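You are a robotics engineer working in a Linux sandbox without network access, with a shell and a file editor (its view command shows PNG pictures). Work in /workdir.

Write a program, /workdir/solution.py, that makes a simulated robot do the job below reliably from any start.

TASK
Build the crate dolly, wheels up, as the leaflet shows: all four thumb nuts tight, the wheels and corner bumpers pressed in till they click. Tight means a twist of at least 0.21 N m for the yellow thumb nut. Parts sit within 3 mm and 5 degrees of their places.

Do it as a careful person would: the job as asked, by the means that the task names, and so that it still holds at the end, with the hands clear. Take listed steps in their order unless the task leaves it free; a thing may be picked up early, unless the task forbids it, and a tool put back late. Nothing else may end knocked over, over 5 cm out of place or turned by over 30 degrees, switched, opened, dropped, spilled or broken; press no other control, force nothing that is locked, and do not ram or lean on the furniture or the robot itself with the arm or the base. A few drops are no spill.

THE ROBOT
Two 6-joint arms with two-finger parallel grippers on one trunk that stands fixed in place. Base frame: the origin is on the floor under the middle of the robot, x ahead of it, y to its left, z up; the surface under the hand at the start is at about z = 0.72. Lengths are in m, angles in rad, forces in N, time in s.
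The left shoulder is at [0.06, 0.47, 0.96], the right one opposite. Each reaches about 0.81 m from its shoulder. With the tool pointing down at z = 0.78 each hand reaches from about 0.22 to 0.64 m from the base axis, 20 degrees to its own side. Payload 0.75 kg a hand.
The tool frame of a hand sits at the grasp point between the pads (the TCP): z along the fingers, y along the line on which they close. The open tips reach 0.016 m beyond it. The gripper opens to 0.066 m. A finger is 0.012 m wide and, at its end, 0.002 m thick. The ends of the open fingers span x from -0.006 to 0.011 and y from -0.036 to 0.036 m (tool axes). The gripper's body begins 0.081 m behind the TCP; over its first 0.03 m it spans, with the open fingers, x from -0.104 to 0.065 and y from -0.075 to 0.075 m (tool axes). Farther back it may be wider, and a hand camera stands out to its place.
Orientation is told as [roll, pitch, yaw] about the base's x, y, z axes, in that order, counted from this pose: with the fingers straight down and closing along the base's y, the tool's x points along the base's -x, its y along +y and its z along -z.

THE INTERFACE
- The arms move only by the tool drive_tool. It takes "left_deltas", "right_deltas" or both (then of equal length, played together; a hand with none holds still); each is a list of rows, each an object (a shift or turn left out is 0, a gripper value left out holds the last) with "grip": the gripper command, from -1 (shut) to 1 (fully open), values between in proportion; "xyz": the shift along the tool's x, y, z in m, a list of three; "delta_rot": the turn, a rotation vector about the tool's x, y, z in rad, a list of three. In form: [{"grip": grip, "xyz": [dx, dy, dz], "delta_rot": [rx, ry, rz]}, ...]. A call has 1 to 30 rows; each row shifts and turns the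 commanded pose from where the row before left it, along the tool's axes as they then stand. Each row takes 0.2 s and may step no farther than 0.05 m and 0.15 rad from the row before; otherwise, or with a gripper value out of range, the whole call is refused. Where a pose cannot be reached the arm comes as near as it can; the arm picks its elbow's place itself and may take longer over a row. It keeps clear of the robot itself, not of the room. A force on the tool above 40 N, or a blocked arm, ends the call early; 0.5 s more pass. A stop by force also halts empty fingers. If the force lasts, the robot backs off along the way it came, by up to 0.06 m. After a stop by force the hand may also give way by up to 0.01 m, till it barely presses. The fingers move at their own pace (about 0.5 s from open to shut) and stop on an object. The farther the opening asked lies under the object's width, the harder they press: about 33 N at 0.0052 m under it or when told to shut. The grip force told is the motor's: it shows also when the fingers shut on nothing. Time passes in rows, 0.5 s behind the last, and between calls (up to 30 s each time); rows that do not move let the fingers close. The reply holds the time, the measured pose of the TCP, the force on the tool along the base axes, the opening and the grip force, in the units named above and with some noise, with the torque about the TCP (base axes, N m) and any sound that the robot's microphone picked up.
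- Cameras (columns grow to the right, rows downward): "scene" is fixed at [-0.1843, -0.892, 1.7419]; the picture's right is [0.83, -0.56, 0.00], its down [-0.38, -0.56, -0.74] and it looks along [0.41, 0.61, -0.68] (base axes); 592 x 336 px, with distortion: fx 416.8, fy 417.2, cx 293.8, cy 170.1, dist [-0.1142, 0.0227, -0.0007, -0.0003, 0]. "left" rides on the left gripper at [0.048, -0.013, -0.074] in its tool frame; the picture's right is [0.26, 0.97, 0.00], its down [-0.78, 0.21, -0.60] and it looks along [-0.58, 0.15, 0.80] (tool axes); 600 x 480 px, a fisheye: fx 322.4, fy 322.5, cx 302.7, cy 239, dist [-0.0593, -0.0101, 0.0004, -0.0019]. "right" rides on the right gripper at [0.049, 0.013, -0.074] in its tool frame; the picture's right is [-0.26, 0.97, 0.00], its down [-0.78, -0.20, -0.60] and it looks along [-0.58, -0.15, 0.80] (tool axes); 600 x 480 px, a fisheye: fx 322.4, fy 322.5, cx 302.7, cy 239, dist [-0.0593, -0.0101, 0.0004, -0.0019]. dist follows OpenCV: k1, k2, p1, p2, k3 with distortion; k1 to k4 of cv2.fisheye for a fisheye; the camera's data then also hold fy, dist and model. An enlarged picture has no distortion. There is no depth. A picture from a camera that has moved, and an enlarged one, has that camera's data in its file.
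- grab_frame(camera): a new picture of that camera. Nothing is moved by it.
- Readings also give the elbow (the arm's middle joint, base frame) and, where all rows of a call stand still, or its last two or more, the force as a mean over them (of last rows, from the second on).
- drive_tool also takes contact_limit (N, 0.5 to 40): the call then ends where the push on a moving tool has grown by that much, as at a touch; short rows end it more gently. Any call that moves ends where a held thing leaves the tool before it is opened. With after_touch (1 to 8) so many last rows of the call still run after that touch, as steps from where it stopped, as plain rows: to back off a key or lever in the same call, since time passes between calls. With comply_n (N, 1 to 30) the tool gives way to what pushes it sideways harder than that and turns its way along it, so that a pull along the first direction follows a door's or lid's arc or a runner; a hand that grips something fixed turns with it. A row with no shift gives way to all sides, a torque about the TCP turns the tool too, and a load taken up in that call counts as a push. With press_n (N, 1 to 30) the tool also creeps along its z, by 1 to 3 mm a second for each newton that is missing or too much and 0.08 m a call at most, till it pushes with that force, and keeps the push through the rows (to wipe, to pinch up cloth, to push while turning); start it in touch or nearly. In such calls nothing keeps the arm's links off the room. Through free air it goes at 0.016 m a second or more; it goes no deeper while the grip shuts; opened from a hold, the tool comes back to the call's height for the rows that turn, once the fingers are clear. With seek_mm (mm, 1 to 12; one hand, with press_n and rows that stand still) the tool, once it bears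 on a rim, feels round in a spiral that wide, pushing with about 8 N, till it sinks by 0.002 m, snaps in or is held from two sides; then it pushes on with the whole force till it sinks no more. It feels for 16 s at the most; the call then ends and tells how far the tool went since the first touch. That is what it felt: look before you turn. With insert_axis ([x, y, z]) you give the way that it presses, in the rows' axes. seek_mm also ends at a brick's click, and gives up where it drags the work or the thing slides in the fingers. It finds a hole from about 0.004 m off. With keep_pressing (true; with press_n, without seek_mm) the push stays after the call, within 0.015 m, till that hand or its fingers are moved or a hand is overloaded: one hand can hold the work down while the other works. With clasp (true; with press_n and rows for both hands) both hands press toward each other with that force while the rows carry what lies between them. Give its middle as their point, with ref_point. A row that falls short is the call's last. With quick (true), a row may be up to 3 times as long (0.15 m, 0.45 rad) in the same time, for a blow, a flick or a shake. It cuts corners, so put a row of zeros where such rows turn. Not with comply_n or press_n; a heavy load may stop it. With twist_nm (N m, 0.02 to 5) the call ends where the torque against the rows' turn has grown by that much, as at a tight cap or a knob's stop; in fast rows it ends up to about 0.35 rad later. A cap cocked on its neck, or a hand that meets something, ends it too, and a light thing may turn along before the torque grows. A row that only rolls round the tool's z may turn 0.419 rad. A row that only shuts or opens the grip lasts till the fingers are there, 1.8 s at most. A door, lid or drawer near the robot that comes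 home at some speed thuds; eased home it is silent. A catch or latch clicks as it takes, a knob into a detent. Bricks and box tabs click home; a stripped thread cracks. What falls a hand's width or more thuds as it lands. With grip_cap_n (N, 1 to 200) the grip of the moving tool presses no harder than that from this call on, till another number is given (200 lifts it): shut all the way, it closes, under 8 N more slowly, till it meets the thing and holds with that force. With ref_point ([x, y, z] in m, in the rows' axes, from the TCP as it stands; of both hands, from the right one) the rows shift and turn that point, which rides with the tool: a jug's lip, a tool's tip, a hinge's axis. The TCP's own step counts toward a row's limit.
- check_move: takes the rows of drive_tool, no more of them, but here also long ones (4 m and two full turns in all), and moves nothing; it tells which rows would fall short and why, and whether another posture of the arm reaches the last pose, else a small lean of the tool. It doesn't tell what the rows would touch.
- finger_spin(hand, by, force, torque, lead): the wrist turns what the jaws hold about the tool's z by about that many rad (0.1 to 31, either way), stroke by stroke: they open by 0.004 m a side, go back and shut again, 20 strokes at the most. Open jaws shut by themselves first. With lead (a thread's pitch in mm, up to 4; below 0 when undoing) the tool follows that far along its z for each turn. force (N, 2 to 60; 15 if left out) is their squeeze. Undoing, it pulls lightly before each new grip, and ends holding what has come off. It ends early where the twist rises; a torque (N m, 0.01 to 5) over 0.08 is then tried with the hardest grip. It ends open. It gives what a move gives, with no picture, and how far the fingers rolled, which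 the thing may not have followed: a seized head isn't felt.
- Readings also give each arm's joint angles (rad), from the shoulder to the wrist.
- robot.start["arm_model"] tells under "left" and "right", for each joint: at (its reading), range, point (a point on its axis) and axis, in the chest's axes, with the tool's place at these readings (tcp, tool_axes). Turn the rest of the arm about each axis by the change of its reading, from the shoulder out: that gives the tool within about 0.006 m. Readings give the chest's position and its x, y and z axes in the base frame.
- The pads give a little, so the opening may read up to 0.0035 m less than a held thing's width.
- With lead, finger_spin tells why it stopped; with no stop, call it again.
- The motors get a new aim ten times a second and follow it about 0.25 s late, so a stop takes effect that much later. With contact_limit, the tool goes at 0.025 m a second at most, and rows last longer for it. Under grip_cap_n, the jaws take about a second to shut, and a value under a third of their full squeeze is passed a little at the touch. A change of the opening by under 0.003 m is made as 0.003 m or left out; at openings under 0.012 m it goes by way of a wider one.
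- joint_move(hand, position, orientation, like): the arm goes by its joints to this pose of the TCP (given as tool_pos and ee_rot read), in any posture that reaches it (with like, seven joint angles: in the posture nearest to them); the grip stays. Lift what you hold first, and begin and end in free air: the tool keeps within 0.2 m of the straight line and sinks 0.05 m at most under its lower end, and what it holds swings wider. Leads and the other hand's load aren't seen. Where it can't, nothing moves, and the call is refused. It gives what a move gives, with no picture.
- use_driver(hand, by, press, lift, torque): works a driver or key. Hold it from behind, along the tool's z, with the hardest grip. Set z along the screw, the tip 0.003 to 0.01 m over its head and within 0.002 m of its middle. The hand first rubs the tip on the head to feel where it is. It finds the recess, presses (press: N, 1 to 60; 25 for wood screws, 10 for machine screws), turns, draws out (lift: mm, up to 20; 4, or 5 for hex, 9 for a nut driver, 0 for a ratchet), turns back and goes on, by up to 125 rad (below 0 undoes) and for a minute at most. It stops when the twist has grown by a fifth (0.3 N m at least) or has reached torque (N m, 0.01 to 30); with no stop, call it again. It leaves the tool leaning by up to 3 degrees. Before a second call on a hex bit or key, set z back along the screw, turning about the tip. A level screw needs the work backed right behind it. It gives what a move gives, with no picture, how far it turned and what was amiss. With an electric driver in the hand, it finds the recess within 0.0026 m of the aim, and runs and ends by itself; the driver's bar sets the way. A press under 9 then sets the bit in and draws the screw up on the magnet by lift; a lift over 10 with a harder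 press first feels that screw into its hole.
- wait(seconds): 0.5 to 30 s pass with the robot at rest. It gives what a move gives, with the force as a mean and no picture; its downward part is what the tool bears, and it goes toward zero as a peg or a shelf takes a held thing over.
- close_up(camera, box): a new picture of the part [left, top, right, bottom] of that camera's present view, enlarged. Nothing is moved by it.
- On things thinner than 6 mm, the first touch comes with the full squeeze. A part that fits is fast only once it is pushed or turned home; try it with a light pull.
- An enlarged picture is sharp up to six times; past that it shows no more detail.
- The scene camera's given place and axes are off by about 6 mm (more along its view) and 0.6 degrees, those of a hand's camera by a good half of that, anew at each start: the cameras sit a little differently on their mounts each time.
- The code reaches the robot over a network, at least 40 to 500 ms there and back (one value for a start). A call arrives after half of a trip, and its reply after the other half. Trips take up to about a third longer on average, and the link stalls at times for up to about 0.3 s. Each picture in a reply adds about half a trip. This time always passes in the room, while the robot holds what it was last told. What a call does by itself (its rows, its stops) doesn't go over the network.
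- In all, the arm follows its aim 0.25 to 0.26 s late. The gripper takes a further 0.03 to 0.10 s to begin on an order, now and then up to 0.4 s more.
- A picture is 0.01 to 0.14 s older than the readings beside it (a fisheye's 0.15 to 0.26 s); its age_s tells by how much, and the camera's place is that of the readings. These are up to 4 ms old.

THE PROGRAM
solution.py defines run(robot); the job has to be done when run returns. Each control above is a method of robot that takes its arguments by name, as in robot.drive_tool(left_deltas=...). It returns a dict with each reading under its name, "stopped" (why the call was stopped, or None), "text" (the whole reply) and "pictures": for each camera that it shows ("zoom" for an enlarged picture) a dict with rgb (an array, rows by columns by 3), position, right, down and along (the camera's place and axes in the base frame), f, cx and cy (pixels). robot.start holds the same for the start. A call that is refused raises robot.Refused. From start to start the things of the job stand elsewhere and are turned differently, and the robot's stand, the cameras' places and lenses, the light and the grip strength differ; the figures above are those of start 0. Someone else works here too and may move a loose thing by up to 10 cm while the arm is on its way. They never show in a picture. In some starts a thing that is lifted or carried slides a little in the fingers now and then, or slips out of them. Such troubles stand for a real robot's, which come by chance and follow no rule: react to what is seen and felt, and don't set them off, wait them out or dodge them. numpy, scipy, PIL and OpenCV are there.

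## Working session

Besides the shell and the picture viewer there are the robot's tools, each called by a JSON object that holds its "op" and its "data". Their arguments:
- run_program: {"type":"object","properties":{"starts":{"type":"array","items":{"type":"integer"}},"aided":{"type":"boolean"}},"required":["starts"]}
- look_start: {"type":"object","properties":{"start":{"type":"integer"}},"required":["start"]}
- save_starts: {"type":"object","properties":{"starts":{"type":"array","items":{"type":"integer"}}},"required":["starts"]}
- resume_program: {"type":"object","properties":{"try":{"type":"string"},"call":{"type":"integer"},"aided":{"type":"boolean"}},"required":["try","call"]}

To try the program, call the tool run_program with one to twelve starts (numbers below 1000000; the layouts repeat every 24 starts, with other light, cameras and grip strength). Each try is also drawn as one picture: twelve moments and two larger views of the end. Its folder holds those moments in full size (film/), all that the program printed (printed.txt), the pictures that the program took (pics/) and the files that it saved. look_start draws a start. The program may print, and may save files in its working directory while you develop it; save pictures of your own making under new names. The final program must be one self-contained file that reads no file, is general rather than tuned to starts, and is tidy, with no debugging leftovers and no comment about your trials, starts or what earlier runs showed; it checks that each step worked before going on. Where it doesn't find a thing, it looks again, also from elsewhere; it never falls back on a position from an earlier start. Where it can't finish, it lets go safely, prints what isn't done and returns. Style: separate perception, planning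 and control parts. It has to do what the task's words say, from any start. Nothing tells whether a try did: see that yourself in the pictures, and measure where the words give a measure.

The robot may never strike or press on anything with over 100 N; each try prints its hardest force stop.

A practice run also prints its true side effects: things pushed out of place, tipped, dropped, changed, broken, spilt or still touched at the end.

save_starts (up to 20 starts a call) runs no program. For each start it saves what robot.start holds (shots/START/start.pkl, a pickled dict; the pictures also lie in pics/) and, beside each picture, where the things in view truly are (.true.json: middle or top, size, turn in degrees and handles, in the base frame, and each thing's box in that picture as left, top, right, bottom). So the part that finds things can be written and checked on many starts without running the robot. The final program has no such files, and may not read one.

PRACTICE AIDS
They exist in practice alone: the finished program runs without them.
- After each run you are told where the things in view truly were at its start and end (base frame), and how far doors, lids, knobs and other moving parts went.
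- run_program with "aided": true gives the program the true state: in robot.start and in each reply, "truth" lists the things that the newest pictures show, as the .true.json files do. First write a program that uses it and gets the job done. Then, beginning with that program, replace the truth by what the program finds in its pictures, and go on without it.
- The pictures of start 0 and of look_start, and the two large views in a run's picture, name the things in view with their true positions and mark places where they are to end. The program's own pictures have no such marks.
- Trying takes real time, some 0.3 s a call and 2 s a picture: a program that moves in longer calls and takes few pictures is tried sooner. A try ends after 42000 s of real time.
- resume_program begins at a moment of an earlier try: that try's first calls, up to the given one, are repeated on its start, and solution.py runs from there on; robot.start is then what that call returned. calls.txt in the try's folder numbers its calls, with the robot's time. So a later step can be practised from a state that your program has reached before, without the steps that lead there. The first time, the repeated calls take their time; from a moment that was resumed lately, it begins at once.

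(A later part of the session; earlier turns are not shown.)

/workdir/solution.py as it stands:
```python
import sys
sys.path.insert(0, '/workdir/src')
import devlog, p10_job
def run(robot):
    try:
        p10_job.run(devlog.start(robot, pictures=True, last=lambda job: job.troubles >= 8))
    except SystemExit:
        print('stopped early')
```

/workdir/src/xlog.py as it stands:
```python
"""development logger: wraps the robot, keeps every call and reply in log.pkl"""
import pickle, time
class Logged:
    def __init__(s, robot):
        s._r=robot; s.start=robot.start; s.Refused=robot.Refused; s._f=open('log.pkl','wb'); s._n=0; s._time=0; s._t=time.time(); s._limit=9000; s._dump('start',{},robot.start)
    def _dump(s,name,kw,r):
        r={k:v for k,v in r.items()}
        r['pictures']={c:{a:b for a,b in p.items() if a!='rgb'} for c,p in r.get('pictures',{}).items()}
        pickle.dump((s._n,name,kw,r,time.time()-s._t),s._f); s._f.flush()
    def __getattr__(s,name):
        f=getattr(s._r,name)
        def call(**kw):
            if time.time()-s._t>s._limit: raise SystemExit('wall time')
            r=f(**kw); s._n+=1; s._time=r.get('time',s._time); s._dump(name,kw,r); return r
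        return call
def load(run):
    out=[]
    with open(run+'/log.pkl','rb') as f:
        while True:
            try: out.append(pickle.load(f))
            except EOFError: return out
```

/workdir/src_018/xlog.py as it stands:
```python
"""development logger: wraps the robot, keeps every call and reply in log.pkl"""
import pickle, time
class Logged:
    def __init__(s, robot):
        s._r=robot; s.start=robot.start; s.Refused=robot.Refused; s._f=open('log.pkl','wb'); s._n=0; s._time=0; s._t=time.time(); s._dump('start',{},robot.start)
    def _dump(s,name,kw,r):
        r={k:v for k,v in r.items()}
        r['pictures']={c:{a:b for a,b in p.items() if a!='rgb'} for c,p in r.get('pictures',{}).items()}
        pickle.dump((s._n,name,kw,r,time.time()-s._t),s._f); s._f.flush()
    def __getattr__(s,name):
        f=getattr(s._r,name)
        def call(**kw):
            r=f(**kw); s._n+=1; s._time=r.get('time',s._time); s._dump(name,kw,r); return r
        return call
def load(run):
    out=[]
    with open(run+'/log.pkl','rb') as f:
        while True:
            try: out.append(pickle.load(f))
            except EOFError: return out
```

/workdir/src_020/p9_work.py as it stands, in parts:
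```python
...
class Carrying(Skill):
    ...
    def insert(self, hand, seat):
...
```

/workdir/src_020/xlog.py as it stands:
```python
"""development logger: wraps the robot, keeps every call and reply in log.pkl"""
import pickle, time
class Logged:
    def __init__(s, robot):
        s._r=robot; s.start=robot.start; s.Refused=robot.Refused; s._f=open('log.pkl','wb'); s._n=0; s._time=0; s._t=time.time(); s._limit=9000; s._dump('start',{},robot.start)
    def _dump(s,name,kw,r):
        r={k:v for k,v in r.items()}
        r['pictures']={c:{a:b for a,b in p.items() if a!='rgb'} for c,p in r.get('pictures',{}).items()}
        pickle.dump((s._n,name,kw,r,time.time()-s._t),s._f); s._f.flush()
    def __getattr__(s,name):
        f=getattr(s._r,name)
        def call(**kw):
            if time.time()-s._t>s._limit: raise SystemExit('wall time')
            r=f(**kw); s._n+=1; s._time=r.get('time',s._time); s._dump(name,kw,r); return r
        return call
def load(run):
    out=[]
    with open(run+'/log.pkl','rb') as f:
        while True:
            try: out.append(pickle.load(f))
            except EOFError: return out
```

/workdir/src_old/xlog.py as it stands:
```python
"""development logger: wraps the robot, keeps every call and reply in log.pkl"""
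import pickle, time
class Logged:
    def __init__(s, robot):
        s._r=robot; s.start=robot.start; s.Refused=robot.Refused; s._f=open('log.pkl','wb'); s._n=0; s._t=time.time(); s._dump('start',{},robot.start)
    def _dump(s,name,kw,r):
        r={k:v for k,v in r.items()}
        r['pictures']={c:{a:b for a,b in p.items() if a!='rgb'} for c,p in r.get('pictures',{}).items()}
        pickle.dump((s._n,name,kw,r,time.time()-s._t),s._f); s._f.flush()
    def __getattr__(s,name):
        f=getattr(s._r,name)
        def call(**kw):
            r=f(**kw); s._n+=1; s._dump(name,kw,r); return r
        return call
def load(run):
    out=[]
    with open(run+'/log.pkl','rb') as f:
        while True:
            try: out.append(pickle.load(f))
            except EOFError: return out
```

```bash
cd /workdir && python3 - <<'EOF'
import sys,os,time; sys.path.insert(0,'src')
from xlog import load
for s in range(12,24):
    d=f'runs/020_start{s}'; L=load(d)
    print(s,len(L),'wall %.0f'%L[-1][4],'robot %.0f'%[r[3].get('time') for r in L if r[3].get('time')][-1], time.strftime('%H:%M',time.gmtime(os.path.getmtime(d+'/solution.py'))), time.strftime('%H:%M',time.gmtime(os.path.getmtime(d+'/log.pkl'))), time.strftime('%H:%M',time.gmtime(os.path.getmtime(d+'/film.png'))), [l for l in open(d+'/x.txt') if 'CHECKPOINT' in l][-1].strip())
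EOF
df -h /workdir | tail -1; du -sh runs
```

```text
12 848 wall 4714 robot 1491 05:09 06:27 00:00 847 CHECKPOINT t=1491 cpu=72
13 1043 wall 4470 robot 1552 05:08 06:23 00:00 1042 CHECKPOINT t=1552 cpu=73
14 798 wall 3687 robot 1426 05:08 06:10 00:00 795 CHECKPOINT t=1415 cpu=64
15 1038 wall 3749 robot 1675 05:08 06:11 00:00 1037 CHECKPOINT t=1675 cpu=72
16 853 wall 4241 robot 1309 05:09 06:20 00:00 852 CHECKPOINT t=1309 cpu=63
17 1114 wall 6389 robot 1776 05:09 06:55 00:00 1113 CHECKPOINT t=1776 cpu=81
18 234 wall 792 robot 440 05:09 05:23 00:00 231 CHECKPOINT t=431 cpu=37
19 272 wall 955 robot 463 05:09 05:25 00:00 270 CHECKPOINT t=457 cpu=30
20 886 wall 4046 robot 1316 05:09 06:17 00:00 885 CHECKPOINT t=1316 cpu=65
21 110 wall 319 robot 190 05:08 05:14 00:00 108 CHECKPOINT t=186 cpu=16
22 519 wall 1960 robot 808 05:10 05:42 00:00 518 CHECKPOINT t=808 cpu=48
23 646 wall 2407 robot 956 05:09 05:49 00:00 645 CHECKPOINT t=956 cpu=50
/dev/vda        252G  3.5G   78G   5% /
2.0G	runs
```

```bash
cd /workdir && for s in 18 19 20 21 22 23; do echo "=== $s"; grep -E "STEP|TROUBLE|SEARCH|FORGET|LOAD NOT|SEEK|STOP|LARGE|REFUSED" runs/020_start$s/x.txt | grep -v "it sank and bears" | cut -c1-125 | sed -e 's/STEP //; s/carry //; s/  */ /g; s/; the commanded.*//' ; done | head -330
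```

```text
=== 18
36 SEARCH fork 0
40 left brace [-135.4 172.2 10.1] grip 2 cost 1.8 to near
72 left nut [-194. 135.3 -6.4] grip 0 cost 0.0 to ('mat', array([ 60., 330., 0.]))
91 left fork [ 70.8 258. 1.4] grip 1 cost 1.5 to ('mat', array([-60., 385., 0.]))
110 right brace [-135. -171.8 9.7] grip 6 cost 3.1 to ('mat', array([ 0., -385., 0.]))
127 TROUBLE something is in the way of the hand
134 TROUBLE something is in the way of the hand
139 TROUBLE something is in the way of the hand
143 SEARCH brace 0
146 FORGET wheel [ 654.3 -260.4 749.8]
158 SEARCH wheel 0
202 Shift(station=(-0.135, 0.055))
231 None
=== 19
36 right brace [-135.1 -172.4 9.5] grip 1 cost 1.7 to near
63 right fork [ -55.5 -258.1 0.9] grip 0 cost 0.7 to ('mat', array([ -60., -275., 0.]))
85 right brace [-135.2 172.7 9.6] grip 4 cost 3.3 to ('deck', array([-12., -40., 4.]))
107 Shift(station=(-0.135, -0.033))
140 right brace [-12.6 -38.8 4.7] grip 0 cost 0.7 to far
166 right fork [ 71.8 -258.1 0.4] grip 0 cost 0.5 to far right
193 left fork [-38. 326.5 0.4] grip 2 cost 0.8 to far left
220 SEEK -2.95 [ 11.4 -11.1 -1.7]
226 right fork [ -60.3 -275.9 0.1] grip 0 cost 1.7 to near right
259 left fork [ 71.8 258.5 0.4] grip 2 cost 3.1 to near left
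263 TROUBLE the fork is no longer there
263 SEARCH fork 0
270 None
=== 20
36 left brace [-134.7 172.2 8.9] grip 0 cost 1.7 to near
65 left brace [-134. -171.9 8.3] grip 9 cost 4.7 to far
94 SEEK 10.41 [ 6.7 -3.8 -3.4]
112 left fork [ 72.1 258.5 -0.1] grip 1 cost 1.5 to far left
133 SEEK -3.55 [-0.9 0.3 -2.7]
137 SEEK 7.75 [ 4.7 -3.2 -1.1]
153 right fork [ -54.9 -258.5 -0.3] grip 0 cost 2.0 to near right
179 left fork [-145.8 434.1 -4.1] grip 7 cost 2.2 to near left
202 right fork [ 71.9 -258.2 -1. ] grip 2 cost 2.2 to far right
229 SEEK 9.50 [12.6 7.4 0.3]
238 TROUBLE something is in the way of the hand
246 right fork [-14.6 -99.8 6.1] grip 3 cost 2.8 to far right
265 SEEK -4.18 [15.1 8.1 -0.3]
269 SEEK 9.21 [11.3 6.6 -1.3]
280 SEEK 8.94 [14.6 9.5 1. ]
286 TROUBLE something is in the way of the hand
294 right fork [ -13.9 -101.3 5.8] grip 16 cost 4.3 to far right
320 right nut [ -65. -325.2 -1. ] grip 0 cost 1.0 to near right
348 fasten right nut near right cost 0.0
446 left nut [-53.1 506.9 -6.1] grip 1 cost 1.2 to near left
470 SEEK 4.19 [ 5.8 -6.3 -1.7]
475 fasten left nut near left cost 0.0
572 Shift(station=(-0.05, -0.011))
603 left nut [-196.1 238. -7.6] grip 7 cost 0.8 to far left
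624 fasten left nut far left cost 0.0
730 right nut [ 31.1 -423.9 -2.9] grip 3 cost 0.9 to far right
752 SEEK 3.23 [-4.2 -4.8 -0.6]
757 fasten right nut far right cost 0.0
811 TROUBLE the deck is not where it was
820 Shift(station=(-0.05, -0.011))
830 STOP ["left hand out of reach, approached as far as the arm can: row 1 (row 1: the arm would meet the robot's body; short
830 RESTART REFUSED
831 STOP ["left hand out of reach, approached as far as the arm can: row 1 (row 1: the arm would meet the robot's body; short
831 RESTART REFUSED
832 STOP ["left hand out of reach, approached as far as the arm can: row 1 (row 1: the arm would meet the robot's body; short
832 RESTART REFUSED
832 TROUBLE something is in the way of the hand
832 Shift(station=(-0.05, -0.011))
837 STOP ["left hand out of reach, approached as far as the arm can: row 4 (row 4: the arm would meet the robot's body; short
840 STOP ["left hand out of reach, approached as far as the arm can: row 1 (row 1: the arm would meet the robot's body; short
842 STOP ["left hand out of reach, approached as far as the arm can: row 1 (row 1: the arm would meet the robot's body; short
843 TROUBLE something is in the way of the hand
843 Shift(station=(-0.05, -0.011))
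848 STOP ["left hand out of reach, approached as far as the arm can: row 4 (row 4: the arm would meet the robot's body; short
851 STOP ["left hand out of reach, approached as far as the arm can: row 1 (row 1: the arm would meet the robot's body; short
853 STOP ["left hand out of reach, approached as far as the arm can: row 1 (row 1: the arm would meet the robot's body; short
855 STOP ["left hand out of reach, approached as far as the arm can: row 1 (row 1: the arm would meet the robot's body; short
857 STOP ["left hand out of reach, approached as far as the arm can: row 3 (row 3: the arm would meet the robot's body; short
859 STOP ["left hand out of reach, approached as far as the arm can: row 1 (row 1: the arm would meet the robot's body; short
861 STOP ["left hand out of reach, approached as far as the arm can: row 1 (row 1: the arm would meet the robot's body; short
862 TROUBLE something is in the way of the hand
862 Shift(station=(-0.05, -0.011))
872 STOP ["left hand out of reach, approached as far as the arm can: row 4 (row 4: the arm would meet the robot's body; short
872 RESTART REFUSED
873 STOP ["left hand out of reach, approached as far as the arm can: row 1 (row 1: the arm would meet the robot's body; short
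873 RESTART REFUSED
874 STOP ["left hand out of reach, approached as far as the arm can: row 1 (row 1: the arm would meet the robot's body; short
874 RESTART REFUSED
874 TROUBLE something is in the way of the hand
874 Shift(station=(-0.05, -0.011))
879 STOP ["left hand out of reach, approached as far as the arm can: row 4 (row 4: the arm would meet the robot's body; short
882 STOP ["left hand out of reach, approached as far as the arm can: row 1 (row 1: the arm would meet the robot's body; short
884 STOP ["left hand out of reach, approached as far as the arm can: row 1 (row 1: the arm would meet the robot's body; short
885 TROUBLE something is in the way of the hand
=== 21
36 right brace [-135.2 -172.2 9.8] grip 1 cost 1.3 to near
63 right brace [-135.3 172.6 9.9] grip 8 cost 4.1 to ('deck', array([-12., 0., 4.]))
87 left nut [-196.4 245.2 -7.8] grip 1 cost 2.8 to ('mat', array([ 20., 385., 0.]))
108 None
=== 22
36 right brace [-135.1 -172.1 9.6] grip 0 cost 1.0 to near
59 SEEK -17.65 [-5.7 -3.9 -4.5]
65 left fork [-20.9 262.2 -0.1] grip 0 cost 0.5 to ('mat', array([ 60., 330., 0.]))
83 right brace [-135.1 172.5 9.1] grip 3 cost 2.3 to ('deck', array([-12., 0., 4.]))
103 left fork [118.2 251.4 -0.3] grip 2 cost 2.7 to ('mat', array([-60., 330., 0.]))
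125 Shift(station=(-0.094, 0.055))
153 right brace [-9.8 1.6 5.3] grip 2 cost 1.3 to far
181 left fork [ 60. 329.8 0.2] grip 0 cost 0.3 to far left
207 right fork [ -55.5 -258.3 1.3] grip 0 cost 0.8 to far right
217 STOP ['stopped in row 5 (right hand): the held thing left the tool
218 TROUBLE stopped in row 5 (right hand): the held thing left the tool
218 SEARCH fork 0
221 right fork [ -59.6 -258.2 0.4] grip 1 cost 0.7 to far right
238 SEEK -9.37 [-6.4 -3.8 -1.8]
244 right fork [ 71.7 -258.4 0.7] grip 0 cost 2.0 to near right
266 SEEK 1.23 [-2.2 -2.7 -0.7]
271 left fork [-57.6 330.3 0.5] grip 0 cost 2.3 to near left
304 right nut [ -64.2 -326. -1.7] grip 0 cost 0.0 to far right
327 SEEK 2.93 [-3.1 -2.9 -2.7]
332 fasten right nut far right cost 0.0
417 STOP ['stopped in row 2 (right hand): the held thing left the tool
420 TROUBLE stopped in row 2 (right hand): the held thing left the tool
420 fasten right nut far right cost 1.4
432 STOP ['stopped in row 2 (right hand): the held thing left the tool
435 TROUBLE stopped in row 2 (right hand): the held thing left the tool
435 fasten right nut far right cost 2.6
447 STOP ['stopped in row 2 (right hand): the held thing left the tool
450 TROUBLE stopped in row 2 (right hand): the held thing left the tool
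450 fasten right nut far right cost 3.5
464 STOP ['stopped in row 2 (right hand): the held thing left the tool
467 TROUBLE stopped in row 2 (right hand): the held thing left the tool
467 fasten right nut far right cost 4.4
482 STOP ['stopped in row 2 (right hand): the held thing left the tool
485 TROUBLE stopped in row 2 (right hand): the held thing left the tool
485 fasten right nut far right cost 5.2
499 STOP ['stopped in row 2 (right hand): the held thing left the tool
502 TROUBLE stopped in row 2 (right hand): the held thing left the tool
502 fasten right nut far right cost 6.2
515 STOP ['stopped in row 2 (right hand): the held thing left the tool
518 TROUBLE stopped in row 2 (right hand): the held thing left the tool
=== 23
36 right brace [-135.3 -172.3 9.9] grip 1 cost 1.8 to near
63 left brace [-135.5 172.3 9.9] grip 2 cost 4.4 to ('deck', array([-12., 90., 4.]))
85 left nut [-78.5 257.3 -0.9] grip 0 cost 0.0 to ('mat', array([-20., 385., 0.]))
105 left fork [ 72.4 258.7 0.1] grip 0 cost 3.2 to ('mat', array([-60., 385., 0.]))
126 right fork [ 146. -234.2 0.6] grip 8 cost 2.9 to ('mat', array([ 20., -385., 0.]))
130 TROUBLE the fork is no longer there
130 SEARCH fork 0
134 Shift(station=(-0.094, 0.022))
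162 left brace [-10. 87.3 4.8] grip 3 cost 2.8 to far
191 right fork [ -55.3 -258.1 0.4] grip 0 cost 0.4 to far right
218 left fork [-61.1 383.5 0.2] grip 0 cost 1.7 to far left
246 left fork [-132.4 385.2 -1.5] grip 1 cost 3.7 to near left
276 right fork [ 112.6 -258.8 0. ] grip 9 cost 4.0 to near right
301 right nut [ -48.9 -308. -1.1] grip 0 cost 0.0 to far right
323 fasten right nut far right cost 0.0
419 TROUBLE the deck is not where it was
428 left nut [-17.7 383.5 0.1] grip 0 cost 1.0 to near left
451 fasten left nut near left cost 0.0
544 STOP ['stopped in row 2 (left hand): the held thing left the tool
547 TROUBLE stopped in row 2 (left hand): the held thing left the tool
547 fasten left nut near left cost 1.0
563 STOP ['stopped in row 2 (left hand): the held thing left the tool
566 TROUBLE stopped in row 2 (left hand): the held thing left the tool
566 fasten left nut near left cost 2.0
582 STOP ['stopped in row 2 (left hand): the held thing left the tool
585 TROUBLE stopped in row 2 (left hand): the held thing left the tool
585 fasten left nut near left cost 3.0
602 STOP ['stopped in row 2 (left hand): the held thing left the tool
605 TROUBLE stopped in row 2 (left hand): the held thing left the tool
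605 fasten right nut far right cost 2.2
623 STOP ['stopped in row 2 (right hand): the held thing left the tool
626 TROUBLE stopped in row 2 (right hand): the held thing left the tool
626 fasten right nut far right cost 3.3
642 STOP ['stopped in row 2 (right hand): the held thing left the tool
645 TROUBLE stopped in row 2 (right hand): the held thing left the tool
```

```bash
cd /workdir && show(){ awk -v a=$2 -v b=$3 '$1>=a && $1<=b' runs/020_start$1/x.txt | grep -v "refit\|anchor mat" | cut -c1-150; }; show 22 332 452
```

```text
332   anchor deck 0.63 1429 [-0.1 -0.1  0.3  2.7 -3.8  1.2] 
332   verify nut far right [0.3 8.2 5.6]
332 CHECKPOINT t=560 cpu=38
332 STEP fasten right nut far right cost 0.0
334 go right 7 [483.2 -89.  826.5] lean 2 q [  7.2   9.7   7.9   0.3  14.6 -27.3] miss [ 0.1 -0.4 -0.3 -0.4  1.   2. ]
335   anchor deck 0.59 1545 [ 0.   0.4  0.2  1.  -3.6 -1.2] 
335   verify nut far right [0.2 8.4 1. ]
337   anchor deck 0.61 1488 [-0.3  0.2 -0.3 -2.   1.4  0. ] 
337   verify nut far right [0.3 8.6 3.6]
344   turn 2.70 lag 11 twist 0.06 [ 0.8  1.3 -0.1] 28.10
348   anchor deck 0.59 1464 [-0.3  0.6 -0.3  2.   1.3 -3. ] 
348   verify nut far right [ 0.2  8.1 10.2]
354   turn 2.70 lag 16 twist 0.04 [10.   9.3 -7.4] 28.40
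358   anchor deck 0.58 1425 [-0.3  0.1 -0.7 -1.   0.7 -7. ] 
358   verify nut far right [0.2 7.2 6.8]
364   turn 2.70 lag 11 twist 0.03 [-1.1 -0.3 -0.1] 28.60
368   anchor deck 0.59 1438 [ -1.1  -1.   -0.6   0.8   1.  -15. ] 
368   verify nut far right [0.1 6.  8.8]
374   turn 2.70 lag 10 twist 0.02 [-2.9 -1.5  1. ] 28.10
378   anchor deck 0.57 1452 [ 0.5  0.8 -0.5  4.8  2.5 -7.2] 
378   verify nut far right [0.3 5.3 5.6]
384   turn 2.70 lag 10 twist 0.01 [-0.8 -0.9 -2.1] 28.20
388   anchor deck 0.57 1452 [-0.5 -0.3 -0.2  2.   1.2 -7. ] 
388   verify nut far right [0.1 4.1 2.7]
394   turn 2.70 lag 9 twist 0.08 [ 0.7 -0.8  2.8] 27.90
398   anchor deck 0.58 1414 [ 2.8  2.3 -0.3  2.6  0.4 -2.8] 
398   verify nut far right [0.3 3.1 3. ]
404   turn 2.45 lag 20 twist 0.07 [-8.  -6.4  3.5] 28.10
405   turn 2.70 lag 33 twist 0.29 [1.7 0.8 6.9] 28.10
409   anchor deck 0.59 1448 [ 3.9  4.5 -0.2  2.3 -1.8 17.5] doubt 4
409   verify nut far right [0.6 2.1 0.9]
414   turn -2.66 lag 32 twist 0.22 [6.6 5.8 8.5] 28.10
415   turn -2.26 lag 21 twist 0.21 [ -9.4 -10.5   4.9] 27.90
416   turn -1.86 lag 5 twist -0.02 [-10.5 -13.5   7.3] 24.50
417 STOP ['stopped in row 2 (right hand): the held thing left the tool; the commanded pose is now the measured one']
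420 TROUBLE stopped in row 2 (right hand): the held thing left the tool; the commanded pose is now the measured one
420 CHECKPOINT t=690 cpu=42
420 STEP fasten right nut far right cost 1.4
422 go right 15 [487.4 -84.3 820.2] lean 3 q [  7.2  10.1   7.2   0.4  14.8 -27.3] miss [-0.4 -1.8 -1.9 -7.7  2.9  1.3]
423   anchor deck 0.56 1558 [ 0.5  4.7  0.6 -1.1 -7.1 18.5] 
423   verify nut far right [0.4 1.4 3. ]
425   anchor deck 0.55 1538 [-0.1  0.4 -0.3 -1.2  1.   1. ] 
425   verify nut far right [0.2 1.8 1. ]
430   turn -2.65 lag 18 twist 0.09 [6.1 5.4 9.1] 28.40
431   turn -2.25 lag 5 twist 0.04 [-0.1 -2.7  6.2] 25.70
432 STOP ['stopped in row 2 (right hand): the held thing left the tool; the commanded pose is now the measured one']
435 TROUBLE stopped in row 2 (right hand): the held thing left the tool; the commanded pose is now the measured one
435 CHECKPOINT t=708 cpu=43
435 STEP fasten right nut far right cost 2.6
437 go right 12 [487.7 -80.1 820.2] lean 2 q [  7.2  10.3   6.9   0.3  15.1 -27.4] miss [-0.1  0.3 -2.5 -1.6 -0.4 -0.5]
438   anchor deck 0.58 1593 [ -0.9  -0.7   0.3   0.3  -2.5 -12.8] 
438   verify nut far right [0.3 1.7 1.1]
440   anchor deck 0.55 1473 [-0.4 -0.2 -0.3 -2.5 -0.1 -1.8] 
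440   verify nut far right [0.1 1.8 1.2]
445   turn -2.65 lag 24 twist 0.19 [5.9 5.4 8.7] 28.60
446   turn -2.25 lag 14 twist 0.09 [ 0.9 -0.1  6.2] 27.40
447 STOP ['stopped in row 2 (right hand): the held thing left the tool; the commanded pose is now the measured one']
450 TROUBLE stopped in row 2 (right hand): the held thing left the tool; the commanded pose is now the measured one
450 CHECKPOINT t=727 cpu=44
450 STEP fasten right nut far right cost 3.5
452 go right 12 [486.5 -80.8 820.4] lean 2 q [  7.2  10.2   6.9   0.4  15.  -27.3] miss [-0.5 -1.4 -2.1 -5.2 -1.2  0.5]
```

```bash
cd /workdir && grep -h -B1 "did not close on the bumper" runs/020_start1[357]/x.txt | grep gripped | awk '{print $3,$4}' | tr '\n' ';'; echo; for k in brace fork nut wheel; do echo $k; for s in 12 13 14 15 16 17 20 22 23; do awk -v k=$k '/STEP/{kind=$5} /gripped/{if(kind==k) printf "%s ", $3}' runs/020_start$s/x.txt; echo -n "| "; done; echo; done
```

```text
30.40 31.10;30.80 32.30;30.80 31.80;30.80 31.10;30.80 33.30;30.80 32.00;31.50 32.70;31.10 33.00;31.80 32.10;31.80 32.20;31.80 33.10;31.00 32.20;31.70 32.40;31.70 32.70;31.00 31.80;31.70 33.30;31.20 33.00;31.00 33.30;31.50 31.50;
brace
39.60 39.40 39.40 | 39.60 39.60 | 39.50 39.50 39.50 | 39.50 39.50 39.50 39.50 | 39.50 39.50 39.60 | 39.50 39.50 39.70 | 39.60 39.60 | 39.60 39.60 39.60 | 39.60 39.60 39.60 | 
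fork
32.20 32.20 32.40 32.20 32.60 32.20 32.20 32.60 32.60 32.20 32.60 | 32.20 32.20 32.40 32.40 32.20 | 32.20 32.50 32.20 32.20 32.20 32.20 | 32.20 32.20 32.50 32.20 | 32.20 32.20 32.20 32.40 32.30 | 32.20 32.20 32.50 32.50 32.20 | 32.70 32.20 32.20 32.40 32.40 32.20 | 32.50 32.60 32.50 32.50 32.60 32.50 32.50 | 32.40 32.40 32.40 32.40 32.40 | 
nut
28.40 28.60 | 28.00 28.00 28.80 28.20 | 28.80 28.20 28.70 28.60 28.40 | 28.30 28.30 28.70 28.30 | 28.80 28.80 28.30 28.30 | 28.80 28.80 28.80 28.80 28.60 | 28.80 28.30 28.10 28.10 | 28.20 | 28.10 28.80 28.80 | 
wheel
| 19.00 19.00 48.40 48.60 | | 48.60 48.60 48.60 48.60 | | 48.60 48.60 48.60 48.60 | | | | 
```

```bash
cd /workdir && show(){ awk -v a=$2 -v b=$3 '$1>=a && $1<=b' runs/020_start$1/x.txt | grep -E "turn|anchor deck|verify|TROUBLE|STEP" | sed -e 's/  */ /g' | awk '/anchor deck/{a=$0; sub(/.*\[/,"[",a); next} /verify/{h=$0; sub(/.*\[/,"[",h); print "   deck",a," nut",h; next} {print}' | cut -c1-120; }; show 15 549 655; echo; show 20 757 812
```

```text
   deck [-0.2 -0.2 -0.5 -0.5 0.4 0.7]   nut [0.8 7.6 6.7]
549 STEP fasten right nut near right cost 0.0
   deck [ 1.5 0.1 -0.1 -2.5 -0.5 1.1]   nut [0.5 7.9 2.1]
   deck [ 0.6 -0.2 0.1 0.4 0.4 -1.7]   nut [0.6 7.5 4.5]
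563 turn 2.70 lag 10 twist 0.03 [ 2.4 3.7 -4.3] 28.30
   deck [ 1.9 -0.5 -0.1 -1. -0.5 3.1]   nut [0.1 7.1 4.5]
571 turn 2.70 lag 8 twist 0.01 [-5.3 -7.3 2.7] 28.70
   deck [ 1.9 -0.2 -0.4 0.9 -0.6 4.6]   nut [0.1 6.2 5.4]
581 turn 2.70 lag 11 twist 0.03 [0.9 0.3 1.7] 28.30
   deck [ 1.1 0. -1.4 4.7 9.3 -4.3]   nut [0.2 5.9 3.4]
591 turn 2.70 lag 7 twist -0.02 [-0.7 -1.4 3.3] 28.00
   deck [ 0.9 0.5 -1.9 1.7 8.3 -3.9]   nut [0.3 5.1 3. ]
601 turn 2.70 lag 17 twist 0.03 [-5.1 -8.2 4.3] 28.30
   deck [ 0.3 -0.7 -1.7 -1.5 7.7 0.2]   nut [0.4 4.3 5.5]
609 turn 2.70 lag 7 twist 0.01 [3.5 6.9 2.6] 28.70
   deck [-0.8 0.1 -1.5 -2.4 1. -1.6]   nut [1. 3.1 5.5]
618 turn 2.27 lag 15 twist 0.11 [0.7 0.6 7.5] 28.30
619 turn 2.67 lag 16 twist 0.07 [1.1 1.3 5.7] 28.30
620 turn 2.70 lag 24 twist 0.18 [-2.2 -3.3 4.5] 28.30
   deck [-0.2 -0.2 -1.1 -2.8 1.9 -3.4]   nut [0.6 1.9 4.9]
628 turn -2.61 lag 17 twist 0.12 [-6.6 -9. 11.1] 28.00
629 turn -2.21 lag 16 twist 0.18 [-3.8 -5.6 8. ] 28.00
630 turn -1.81 lag 40 twist 0.43 [-5.5 -6.1 6.1] 28.00
631 turn -1.73 lag 48 twist 0.49 [-2.3 1. 4.9] 28.00
   deck [ -2.7 11.8 -1.4 -21.4 -11.2 -287.5] doubt 8  nut [2.9 2. 1.2]
635 TROUBLE the near right nut does not run home
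635 STEP fasten right nut near right cost 1.0
   deck [ 6. -6.7 -1.4 -8.8 1.6 -73.6] doubt 4  nut [0.2 2.1 3.5]
   deck [ 1. -1.3 0.5 5.3 -5.2 -11.8]   nut [0.6 1.4 1.5]
648 turn -2.61 lag 55 twist 0.39 [ 2. 3. 11.3] 28.70
649 turn -2.53 lag 50 twist 0.47 [1.6 0.5 9.1] 28.70
650 turn -2.45 lag 36 twist 0.26 [ 0.5 -1.8 5.3] 28.30
651 turn -2.05 lag 67 twist 0.55 [ 1.3 -0.8 6.4] 28.30
   deck [ 0.7 -1. -0.2 -5. -4.2 -32. ]   nut [0.2 0.5 2.9]
655 STEP carry left nut [-154.2 406.1 -3.1] grip 16 cost 4.3 to near left

   deck [ 0.4 0.1 -1.4 -4.3 5.3 -2.2]   nut [0.4 7.5 4.3]
757 STEP fasten right nut far right cost 0.0
   deck [ 1.2 2.2 0. -3.1 0.3 1.4] doubt 2  nut [0.3 7.7 5.4]
   deck [-0. 0.1 -0.4 -2.5 0.8 0.8]   nut [0.5 8.1 4.6]
771 turn 2.70 lag 12 twist -0.00 [-2.8 -2.5 -3.4] 28.10
   deck [ -2.3 -0.5 0.6 -2.3 -1.7 -11.3]   nut [0.5 7. 7.2]
780 turn 2.70 lag 1 twist -0.01 [2.6 3.2 4.9] 28.30
   deck [ 0.1 0.9 0.2 -0.9 0. 0. ]   nut [0.7 6.1 5.3]
790 turn 2.70 lag 18 twist 0.08 [1. 1.9 4.7] 28.10
   deck [ 1.5 2. 0.2 -1.1 -0.7 -1.4]   nut [0.6 5.1 5.5]
798 turn 2.70 lag 6 twist 0.06 [-6.1 -6.2 -3.5] 28.80
   deck [-0.6 0.3 0. 1.5 -1.4 -5.1]   nut [0.5 4. 6.1]
807 turn 2.70 lag 3 twist 0.02 [3.3 1.9 3.8] 28.80
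811 TROUBLE the deck is not where it was
```

```bash
cd /workdir && cat tmp/t_ck.py; cd tmp; for r in 018_start0 018_start1 020_start13 020_start15 020_start17; do echo $r; python3 t_ck.py $r | cut -c1-110 | awk 'NR>6' | head -24; done
```

```text
import sys,glob,pickle
sys.path.insert(0,'/workdir/src')
from p10_job import *
np.set_printoptions(precision=1,suppress=True,linewidth=200)
steps={int(l.split()[0]):l.strip()[:70] for l in open(f'/workdir/runs/{sys.argv[1]}/x.txt') if ' STEP' in l}
for f in sorted(glob.glob(f'/workdir/runs/{sys.argv[1]}/s*.pkl'))[:40]:
    j=pickle.load(open(f,'rb')); D=inverse(j.world.mat)@j.world.deck
    print(f[-8:-4],D[:3,3]*1000,turn_vector(D)*1000,steps.get(int(f[-8:-4])))
018_start0
0214 [39.7  0.5 15.8] [ 0.3 -0.8  1.7] 214 STEP carry left nut [-192.2  166.6   -7.4] grip 0 cost 1.0 to near
0256 [39.3  0.8 15.8] [ 1.8 -3.6 -0.4] 256 STEP fasten left nut near left cost 0.0
0348 [33.4  2.9 16.1] [ 4.1  3.3 15.2] 348 STEP carry right nut [ -65.1 -324.7   -1. ] grip 1 cost 1.2 to nea
0376 [32.8  2.1 16.1] [ 4.7  4.7 21.4] 376 STEP fasten right nut near right cost 0.0
0462 [29.7 -3.3 16.1] [-1.6 -2.9 24.8] 462 STEP Shift(station=(-0.05, 0.022))
0493 [-50.1  22.8  19.1] [-1.3 26.7  4.6] 493 STEP carry left nut [ 14.1 457.9  -8.1] grip 0 cost 0.0 to far l
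0522 [-50.4  22.5  19.3] [ 2.5 34.4  7.6] 522 STEP fasten left nut far left cost 0.0
0611 [-47.5  19.7  19.6] [ 3.3 38.9  7.2] 611 STEP carry right nut [-145.9 -394.8   -1.9] grip 7 cost 0.4 to f
0641 [-46.8  20.1  19.9] [-2.1 36.9 -2.1] 641 STEP fasten right nut far right cost 0.0
0735 [-45.4  20.3  20. ] [ -2.1  39.4 -14.5] 735 STEP carry right wheel [  15.3 -328.7   24.7] grip 0 cost 0.0
0766 [-50.9  21.9  20.1] [  1.3  45.7 -41. ] 766 STEP carry left wheel [168.1 370.2  19. ] grip 10 cost 8.4 to
0795 [-53.3  19.7  20.1] [  3.8  38.  -70.1] 795 STEP fasten left wheel far left cost 0.0
0808 [-53.1  19.5  20.1] [  4.1  40.3 -69.5] 808 STEP carry right wheel [ 139.7 -322.9   20.4] grip 29 cost 9.
0861 [-55.3  20.9  20.9] [  1.2  26.7 -78.5] None
0872 [-61.   30.   21.6] [  2.5  28.9 -69.4] 872 STEP carry left wheel [-31.3  33.4  32. ] grip 3 cost 4.2 to 
0877 [-62.9  34.4  21.5] [  3.8  29.8 -60.8] None
0892 [-62.2  32.9  19.8] [ -1.   36.5 -21.3] 892 STEP carry right wheel [-29.1  68.1  22.2] grip 6 cost 7.1 to
0908 [-61.4  28.6  20.3] [  0.5  40.3 -16.5] 908 STEP carry right wheel [-28.4  69.   22.5] grip 32 cost 7.6 t
0924 [-50.3  34.   20.6] [-1.5 34.8 -0.5] 924 STEP carry right wheel [-28.5  70.1  21.4] grip 33 cost 7.6 to n
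0939 [-49.6  34.6  20.8] [-1.8 36.7  1.7] None
018_start1
0221 [43.7 -0.3 15.9] [-1.   2.7  3.7] 221 STEP carry right nut [ 103.3 -449.1   -6.7] grip 1 cost 0.1 to far
0249 [43.2  0.7 15.9] [-4.6  0.7 -1.9] 249 STEP fasten right nut far right cost 0.5
0332 [41.2  1.8 15.4] [-3.5  3.9  2. ] 332 STEP carry left nut [-40.5 323.5  -1. ] grip 1 cost 1.2 to near le
0361 [42.7  1.4 15.6] [ 1.  -0.5  4.6] 361 STEP fasten right nut near left cost 0.6
0455 [40.8  8.4 15.6] [ 0.6 -1.4 -5.1] 455 STEP carry right nut [ -64.5 -325.5   -1. ] grip 1 cost 1.2 to nea
0485 [41.1  7.7 15.7] [-1.7 -0.5 -8. ] 485 STEP fasten right nut near right cost 0.0
0492 [40.6  7.3 15.8] [-2.5 -0.5 -7.4] 492 STEP fasten right nut near right cost 1.0
0588 [40.2  9.  16. ] [-0.9 -3.2 -8.8] 588 STEP Shift(station=(-0.05, 0.055))
0617 [-50.2  50.9  20.1] [ 0.2 35.1 -3.5] 617 STEP carry left nut [-122.8  378.1   -1.8] grip 7 cost 0.3 to fa
0642 [-49.5  51.8  19.9] [-2.2 33.2 -0.6] 642 STEP fasten left nut far left cost 0.9
0723 [-47.7  50.7  20.1] [ 1.7 39.6  1. ] 723 STEP fasten left nut far left cost 2.1
0739 [-47.4  50.5  20.1] [ 4.8 43.5  1.9] 739 STEP carry right wheel [  16.1 -328.7   24.3] grip 0 cost 0.0 to
0762 [-48.1  50.5  20.3] [ 3.6 42.  -1.8] None
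0773 [-70.2  53.8  21.1] [  -3.2   35.9 -114. ] 773 STEP carry right wheel [-13.  -60.4  24.6] grip 37 cost 1.
0800 [-69.8  54.3  20.9] [  -3.2   37.5 -114.6] 800 STEP fasten right wheel far right cost 0.0
0810 [-69.8  54.3  21. ] [  -4.1   38.3 -114.6] 810 STEP carry left wheel [164.2 335.6  17.7] grip 10 cost 8.9
0839 [-70.   52.9  21.3] [   0.4   36.8 -113.6] 839 STEP fasten left wheel far left cost 0.0
0850 [-69.9  53.1  21.3] [  -0.1   37.4 -113.4] 850 STEP carry right wheel [ 104.  -315.2   20.7] grip 28 cost
020_start13
0191 [42.   0.8 16.1] [-0.3 -0.6  3. ] 191 STEP carry left fork [-139.7  163.9    0.6] grip 2 cost 3.0 to nea
0219 [41.7  1.2 16.3] [0.7 2.3 1.8] 219 STEP Shift(station=(-0.094, 0.022))
0248 [-91.7  19.8  20.5] [-0.9 38.6  1.1] 248 STEP carry left fork [-49.4 417.4   1.1] grip 0 cost 2.3 to far 
0271 [-92.1  20.4  20.6] [-2.9 39.7 -0.8] 271 STEP carry right nut [ -64.7 -325.6   -0.6] grip 1 cost 0.2 to f
0294 [-92.4  20.5  20.9] [-0.9 39.3  1.6] 294 STEP fasten right nut far right cost 0.0
0407 [-87.1  24.4  20.7] [-2.6 35.3 41.5] 407 STEP carry left nut [181.5 479.6  -7.8] grip 2 cost 0.6 to far l
0438 [-88.9  22.1  20.7] [ 3.7 39.2 42.7] 438 STEP fasten right nut far left cost 0.0
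0543 [-71.3  40.3  21. ] [-2.9 31.3 64.1] 543 STEP carry left nut [-200.3  269.9   -6.6] grip 7 cost 1.8 to ne
0568 [-68.2  39.8  20.9] [-1.6 36.9 68.4] 568 STEP fasten right nut near left cost 0.0
0672 [-65.   48.6  20. ] [-2.2 38.9  8.1] 672 STEP carry right nut [  40.  -424.6   -3.3] grip 2 cost 1.8 to n
0695 [-65.7  48.4  19.8] [-2.  37.4  3.9] 695 STEP fasten right nut near right cost 0.0
0796 [-57.5  59.3  19.4] [-6.4 40.5 -6.8] 796 STEP fasten right nut near right cost 1.0
0814 [-53.6  64.9  19. ] [ -7.2  38.5 -12.7] 814 STEP carry right wheel [  14.9 -328.    25.3] grip 0 cost 0.0
0840 [-55.7  64.8  19. ] [ -5.5  35.3 -13.6] 840 STEP fasten right wheel far right cost 0.0
0850 [-55.7  64.7  19. ] [ -6.3  34.3 -13.8] 850 STEP carry right wheel [ 105.1 -328.6   24.5] grip 0 cost 3.8
0875 [-54.7  64.3  19.8] [ -3.1  36.5 -12.7] 875 STEP fasten right wheel near right cost 0.0
0884 [-55.  64.  20.] [ -3.4  37.3 -13.5] 884 STEP carry left wheel [-67.9 334.6  19.5] grip 10 cost 7.1 to fa
0916 [-55.4  63.4  19.8] [  0.9  31.7 -10.8] 916 STEP fasten left wheel far left cost 0.0
0928 [-55.9  63.2  19.9] [  1.5  28.  -11.4] 928 STEP carry left wheel [106.9 315.7  20.2] grip 11 cost 9.6 to
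0956 [-56.   64.   19.9] [ -1.   35.  -15.2] 956 STEP fasten left wheel near left cost 0.1
0966 [-55.9  63.8  20. ] [ -1.4  33.9 -14. ] 966 STEP carry left bumper [104.8 393.6  -0.5] grip 0 cost 0.0 to
0977 [-55.9  63.8  20. ] [ -1.4  33.8 -14.1] 977 STEP carry right bumper [ 129.8 -408.3   -0.8] grip 0 cost 0.
0991 [-55.9  63.8  20. ] [ -1.4  33.8 -14.1] 991 STEP carry right bumper [ 129.8 -408.3   -0.1] grip 1 cost 0.
1005 [-55.9  63.8  20. ] [ -1.4  33.8 -14.2] 1005 STEP carry left bumper [105.1 393.    0.2] grip 1 cost 0.2 t
020_start15
0186 [-95.  -23.7  20.9] [-1.2 41.8 -0.6] 186 STEP carry right fork [  71.5 -258.4    0.9] grip 0 cost 1.3 to 
0212 [-95.2 -23.2  21. ] [-0.2 42.2  1.8] 212 STEP carry left fork [ 72.1 257.9  -0.4] grip 0 cost 2.3 to near
0236 [-94.8 -23.3  21.1] [-0.3 41.1  0.9] 236 STEP carry right fork [ -55.3 -258.1    0.4] grip 0 cost 2.5 to 
0260 [-95.3 -23.1  21. ] [ 0.2 40.2  1.9] 260 STEP carry right nut [ -81.4 -308.    -0.7] grip 0 cost 0.0 to f
0279 [-95.1 -22.3  21. ] [-1.6 41.1 -3.8] 279 STEP fasten right nut far right cost 0.0
0396 [-91.2 -25.7  21. ] [  1.2  40.6 -10.6] 396 STEP carry left nut [-195.3  313.1   -6.3] grip 7 cost 0.3 to
0425 [-90.2 -26.9  21. ] [ -2.2  42.5 -26.3] 425 STEP fasten left nut far left cost 0.8
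0522 [-90.1 -28.2  21.4] [  0.9  44.  -48.2] 522 STEP carry right nut [ 180.1 -442.6   -5.8] grip 2 cost 1.8 t
0549 [-90.2 -27.   21.1] [  0.5  43.4 -50.8] 549 STEP fasten right nut near right cost 0.0
0635 [-84.  -21.   20.5] [   1.7   41.1 -251.8] 635 STEP fasten right nut near right cost 1.0
0655 [-72.5 -36.4  20.7] [  -1.6   34.9 -356.4] 655 STEP carry left nut [-154.2  406.1   -3.1] grip 16 cost 4.
0684 [-72.5 -38.2  20.3] [  -3.    36.3 -355.3] 684 STEP fasten left nut near left cost 0.0
0781 [-74.9 -40.5  20.2] [  -5.1   41.6 -352.4] 781 STEP fasten left nut near left cost 1.0
0797 [-74.5 -40.2  20.3] [  -3.7   38.3 -355.9] 797 STEP fasten left nut near left cost 2.0
0813 [-75.  -40.1  20.3] [  -2.5   35.3 -359.7] 813 STEP carry right wheel [ -20.6 -322.1   21. ] grip 29 cost
0840 [-75.1 -38.9  21.1] [  -3.5   32.1 -362.7] 840 STEP fasten right wheel far right cost 0.1
0852 [-74.7 -38.8  21. ] [  -5.3   30.4 -363.5] 852 STEP carry left wheel [ 74.6 371.1  20.3] grip 10 cost 8.6
0882 [-74.3 -40.7  21. ] [   0.2   32.4 -358.2] 882 STEP fasten left wheel far left cost 0.4
0892 [-74.6 -40.3  21.1] [  -0.4   32.5 -358.5] 892 STEP carry right wheel [ 202.3 -329.3   12.5] grip 12 cost
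0920 [-74.  -38.3  21.1] [  -6.4   32.4 -366.7] 920 STEP fasten right wheel near right cost 0.1
0932 [-73.8 -38.2  20.9] [  -7.2   33.1 -366. ] 932 STEP carry left wheel [ 73.7 495.5  14. ] grip 28 cost 10.
0960 [-74.5 -39.6  21.6] [   5.3   39.6 -362.4] 960 STEP fasten left wheel near left cost 0.0
0972 [-74.5 -39.7  21.6] [   6.4   39.3 -362.2] 972 STEP carry right bumper [ -46.3 -449.2   -7.7] grip 0 cost
0985 [-74.5 -39.7  21.6] [   6.5   39.3 -362.2] 985 STEP carry right bumper [  21.4 -456.    -8.2] grip 1 cost
020_start17
0187 [-51.1  27.7  19.7] [ 1.6 37.   0. ] 187 STEP carry left fork [-77.  350.4   0.2] grip 0 cost 0.9 to far 
0212 [-51.1  25.3  20.4] [-0.3 39.2 -1. ] 212 STEP carry right fork [ -54.6 -258.4    0.6] grip 0 cost 1.0 to 
0261 [-45.2  34.7  20.6] [-2.4 36.9 41.8] 261 STEP carry right fork [ 130.4 -250.1   -1. ] grip 0 cost 2.1 to 
0314 [-44.5  36.4  20.4] [-0.6 36.2 42.8] 314 STEP carry left fork [-140.9  384.8   -0.1] grip 7 cost 2.7 to n
0338 [-44.6  35.7  20. ] [-2.  30.8 43.8] 338 STEP carry left nut [104.3 383.1  -0. ] grip 0 cost 0.0 to far l
0375 [-44.7  33.9  19.7] [ 2.1 34.1 45.8] 375 STEP fasten left nut far left cost 0.0
0476 [-39.9  33.   19.6] [ 0.7 36.5 14.1] 476 STEP carry right nut [ -64.8 -325.    -0.8] grip 1 cost 0.1 to f
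0501 [-42.4  32.4  20.2] [-0.9 35.2 -4.3] 501 STEP fasten right nut far right cost 0.5
0594 [-40.4  38.8  19.5] [-4.  38.6  1.4] 594 STEP carry right nut [-151.3 -402.2   -1. ] grip 7 cost 1.3 to n
0643 [-41.2  37.8  19.5] [-1.6 34.2  7. ] 643 STEP fasten right nut near right cost 0.0
0742 [-39.4  46.1  19.6] [-2.6 32.3 -2.9] 742 STEP carry left nut [-111.5  459.7   -6.6] grip 7 cost 1.3 to ne
0771 [-39.2  44.2  19.2] [-2.1 33.6 -0.8] 771 STEP fasten left nut near left cost 0.0
0864 [-39.4  43.4  18.8] [ 3.7 39.8 -0.1] 864 STEP carry right wheel [ 184.5 -329.9   13. ] grip 31 cost 3.0 t
0892 [-39.3  47.7  19.2] [-1.4 38.9 -5.2] 892 STEP carry left wheel [ 67.1 320.6  19.7] grip 11 cost 8.3 to fa
0923 [-39.9  44.2  19.4] [-0.4 31.1 -4.7] 923 STEP fasten left wheel far left cost 0.0
0934 [-40.6  43.7  19.4] [-0.4 28.7 -3.3] 934 STEP carry right wheel [  47.2 -318.4   19.4] grip 11 cost 9.5 t
0962 [-41.3  43.5  19.6] [-0.5 32.4  0.3] 962 STEP fasten right wheel near right cost 0.0
0972 [-40.5  43.6  19.7] [-0.5 33.2 -2.8] 972 STEP carry left wheel [ 22.1 465.8  13.1] grip 11 cost 10.0 to n
1000 [-39.5  44.4  19.4] [-1.1 33.4 -2.3] 1000 STEP fasten left wheel near left cost 0.0
1009 [-39.9  44.   19.5] [-1.  33.1 -2. ] 1009 STEP carry left bumper [149.9 341.6  -0.3] grip 0 cost 0.0 to f
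1022 [-40.5  43.2  19.6] [ 1.  36.1 -3.6] 1022 STEP carry right bumper [  -7.4 -415.6   -2. ] grip 0 cost 0.0 
1034 [-40.5  43.2  19.6] [ 1.  36.  -3.7] 1034 STEP carry right bumper [  -7.8 -414.3    0. ] grip 1 cost 0.2 
1049 [-40.   43.3  19.6] [ 0.1 35.6 -2.1] 1049 STEP carry right bumper [ -74.1 -452.3   -6.7] grip 7 cost 0.3 
1060 [-40.   43.3  19.7] [ 0.  35.6 -2.2] 1060 STEP carry left bumper [149.8 341.6  -0.9] grip 7 cost 0.3 to f
```

```bash
cd /workdir && cat > tmp/calls.py <<'EOF'
import sys; sys.path.insert(0,'/workdir/src')
from xlog import load
import numpy as np
np.set_printoptions(precision=1,suppress=True,linewidth=220)
run,side,a,b=sys.argv[1],sys.argv[2],int(sys.argv[3]),int(sys.argv[4])
for n,name,kw,r,t in load('/workdir/runs/'+run):
    if a<=n<=b:
        if name=='grab_frame': print(n,'pic'); continue
        rows=kw.get(side+'_deltas') or []
        sh=np.sum([x.get('xyz',[0,0,0]) for x in rows],0)*1000 if rows else ''; ro=np.sum([x.get('delta_rot',[0,0,0]) for x in rows],0)*1000 if rows else ''
        g=[round(x['grip'],2) for x in rows if 'grip' in x]
        print(n,name[:5],'t%.1f'%r['time'],len(rows),g or '',sh,ro,{k:v for k,v in kw.items() if k in('seek_mm','press_n')} or '','| p',np.array(r[side+'_tool_pos'])*1000,'F',np.array(r[side+'_contact_force']),'Mz %.2f'%r[side+'_torque'][2],'w %.1f'%(r[side+'_width']*1000),'q6 %.3f'%r[side+'_joint angles'][5],(r.get('stopped') or '')[:60],r.get('heard') or '')
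EOF
python3 tmp/calls.py 020_start20 right 792 811; awk '$1>=800 && $1<=812' runs/020_start20/x.txt | cut -c1-140; ls runs/020_start20/pics | wc -l; ls runs/020_start20/pics | tail -5
```

```text
792 drive t1168.6 1 [0.27] [0 0 0] [0 0 0]  | p [462.2 -69.6 781.5] F [12.3 13.2 -5. ] Mz -0.03 w 42.1 q6 1.265  
793 drive t1172.2 15  [0 0 0] [    0.     0. -5382.]  | p [461.8 -71.  782.5] F [-1.8 -2.6 -3.6] Mz 0.00 w 42.1 q6 1.274  
794 pic
795 drive t1173.6 2  [-5.7  3.3 20.3] [-29.1 -42.6  65.4]  | p [461.7 -72.6 776.8] F [-11.4 -11.9   2.7] Mz 0.02 w 42.1 q6 1.306  
796 drive t1174.6 1 [-1.0] [0 0 0] [0 0 0]  | p [462.  -73.1 776.8] F [-6.1 -6.6  2. ] Mz 0.01 w 28.8 q6 1.306  
797 drive t1175.4 1  [ 0.7 -2.  -6.6] [ 7.5 11.9 -0.9]  | p [462.  -73.  776.8] F [ 0.9  0.8 -0.5] Mz -0.01 w 28.8 q6 1.306  
798 drive t1178.9 15  [0 0 0] [   0.     0.  5337.7]  | p [460.5 -72.9 776.2] F [-6.1 -6.2 -3.5] Mz 0.05 w 28.8 q6 1.295  
799 drive t1179.7 1  [ 0.7  1.  -9.3] [ -7.1  10.1 -12.9]  | p [460.3 -72.9 776.1] F [ 6.3  5.8 -8.2] Mz -0.05 w 28.8 q6 1.297  
800 drive t1180.7 1 [0.27] [0 0 0] [0 0 0]  | p [460.4 -72.9 776.4] F [ 4.9  4.9 -5.1] Mz 0.00 w 41.9 q6 1.297  
801 drive t1184.3 15  [0 0 0] [    0.      0.  -5394.1]  | p [460.1 -73.7 777. ] F [ 7.6  7.6 -3.6] Mz -0.01 w 41.9 q6 1.293  
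802 pic
803 drive t1185.8 2  [-3.5 -0.4 14. ] [ -4.9 -19.2  68.7]  | p [460.5 -71.8 776.8] F [-11.3 -11.6   1.8] Mz 0.02 w 41.9 q6 1.293  
804 drive t1186.8 2  [-0.6  0.2  4.1] [-3.  -4.7  2.1]  | p [460.2 -72.1 774.5] F [-4.5 -4.3  2.7] Mz 0.02 w 41.9 q6 1.290  
805 drive t1188.2 1 [-1.0] [0 0 0] [0 0 0]  | p [461.2 -72.7 774.2] F [-11.5 -12.6   2.8] Mz 0.09 w 28.8 q6 1.299  
806 drive t1189.1 1  [0.3 0.  0.7] [-1.4  1.4  1.9]  | p [461.3 -72.7 774.1] F [ 0.1 -0.3  7.3] Mz 0.02 w 28.8 q6 1.302  
807 drive t1192.7 15  [0 0 0] [   0.     0.  5337.9]  | p [460.9 -72.2 772.7] F [3.3 1.9 3.8] Mz 0.02 w 28.8 q6 1.295  
808 drive t1193.4 1  [-0.6  1.9  1.5] [ 6.3 -0.9 -6.8]  | p [461.  -72.2 772.7] F [-2.7 -2.5  5.2] Mz 0.00 w 28.8 q6 1.295  
809 drive t1194.4 1 [0.27] [0 0 0] [0 0 0]  | p [461.  -71.9 769.3] F [6.6 5.7 0.8] Mz 0.02 w 41.6 q6 1.292  
810 drive t1198.0 15  [0 0 0] [    0.      0.  -5396.9]  | p [453.  -71.6 768.7] F [-11.5  -8.2   7.5] Mz -0.39 w 42.3 q6 1.309  
811 pic
802   anchor deck 0.65 1385 [-0.6  0.3  0.   1.5 -1.4 -5.1] 
802   refit nut 0.54 114 [ 0.5 -0.3 -1.2  4.3  4.3 -0.6]
802   verify nut far right [0.5 4.  6.1]
807   turn 2.70 lag 3 twist 0.02 [3.3 1.9 3.8] 28.80
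811   anchor deck FAILED 0.06 1390
811   anchor deck FAILED 0.07 1422
811 TROUBLE the deck is not where it was
811 CHECKPOINT t=1198 cpu=61
316
929_left.png
942_left.json
942_left.png
945_left.json
945_left.png
```

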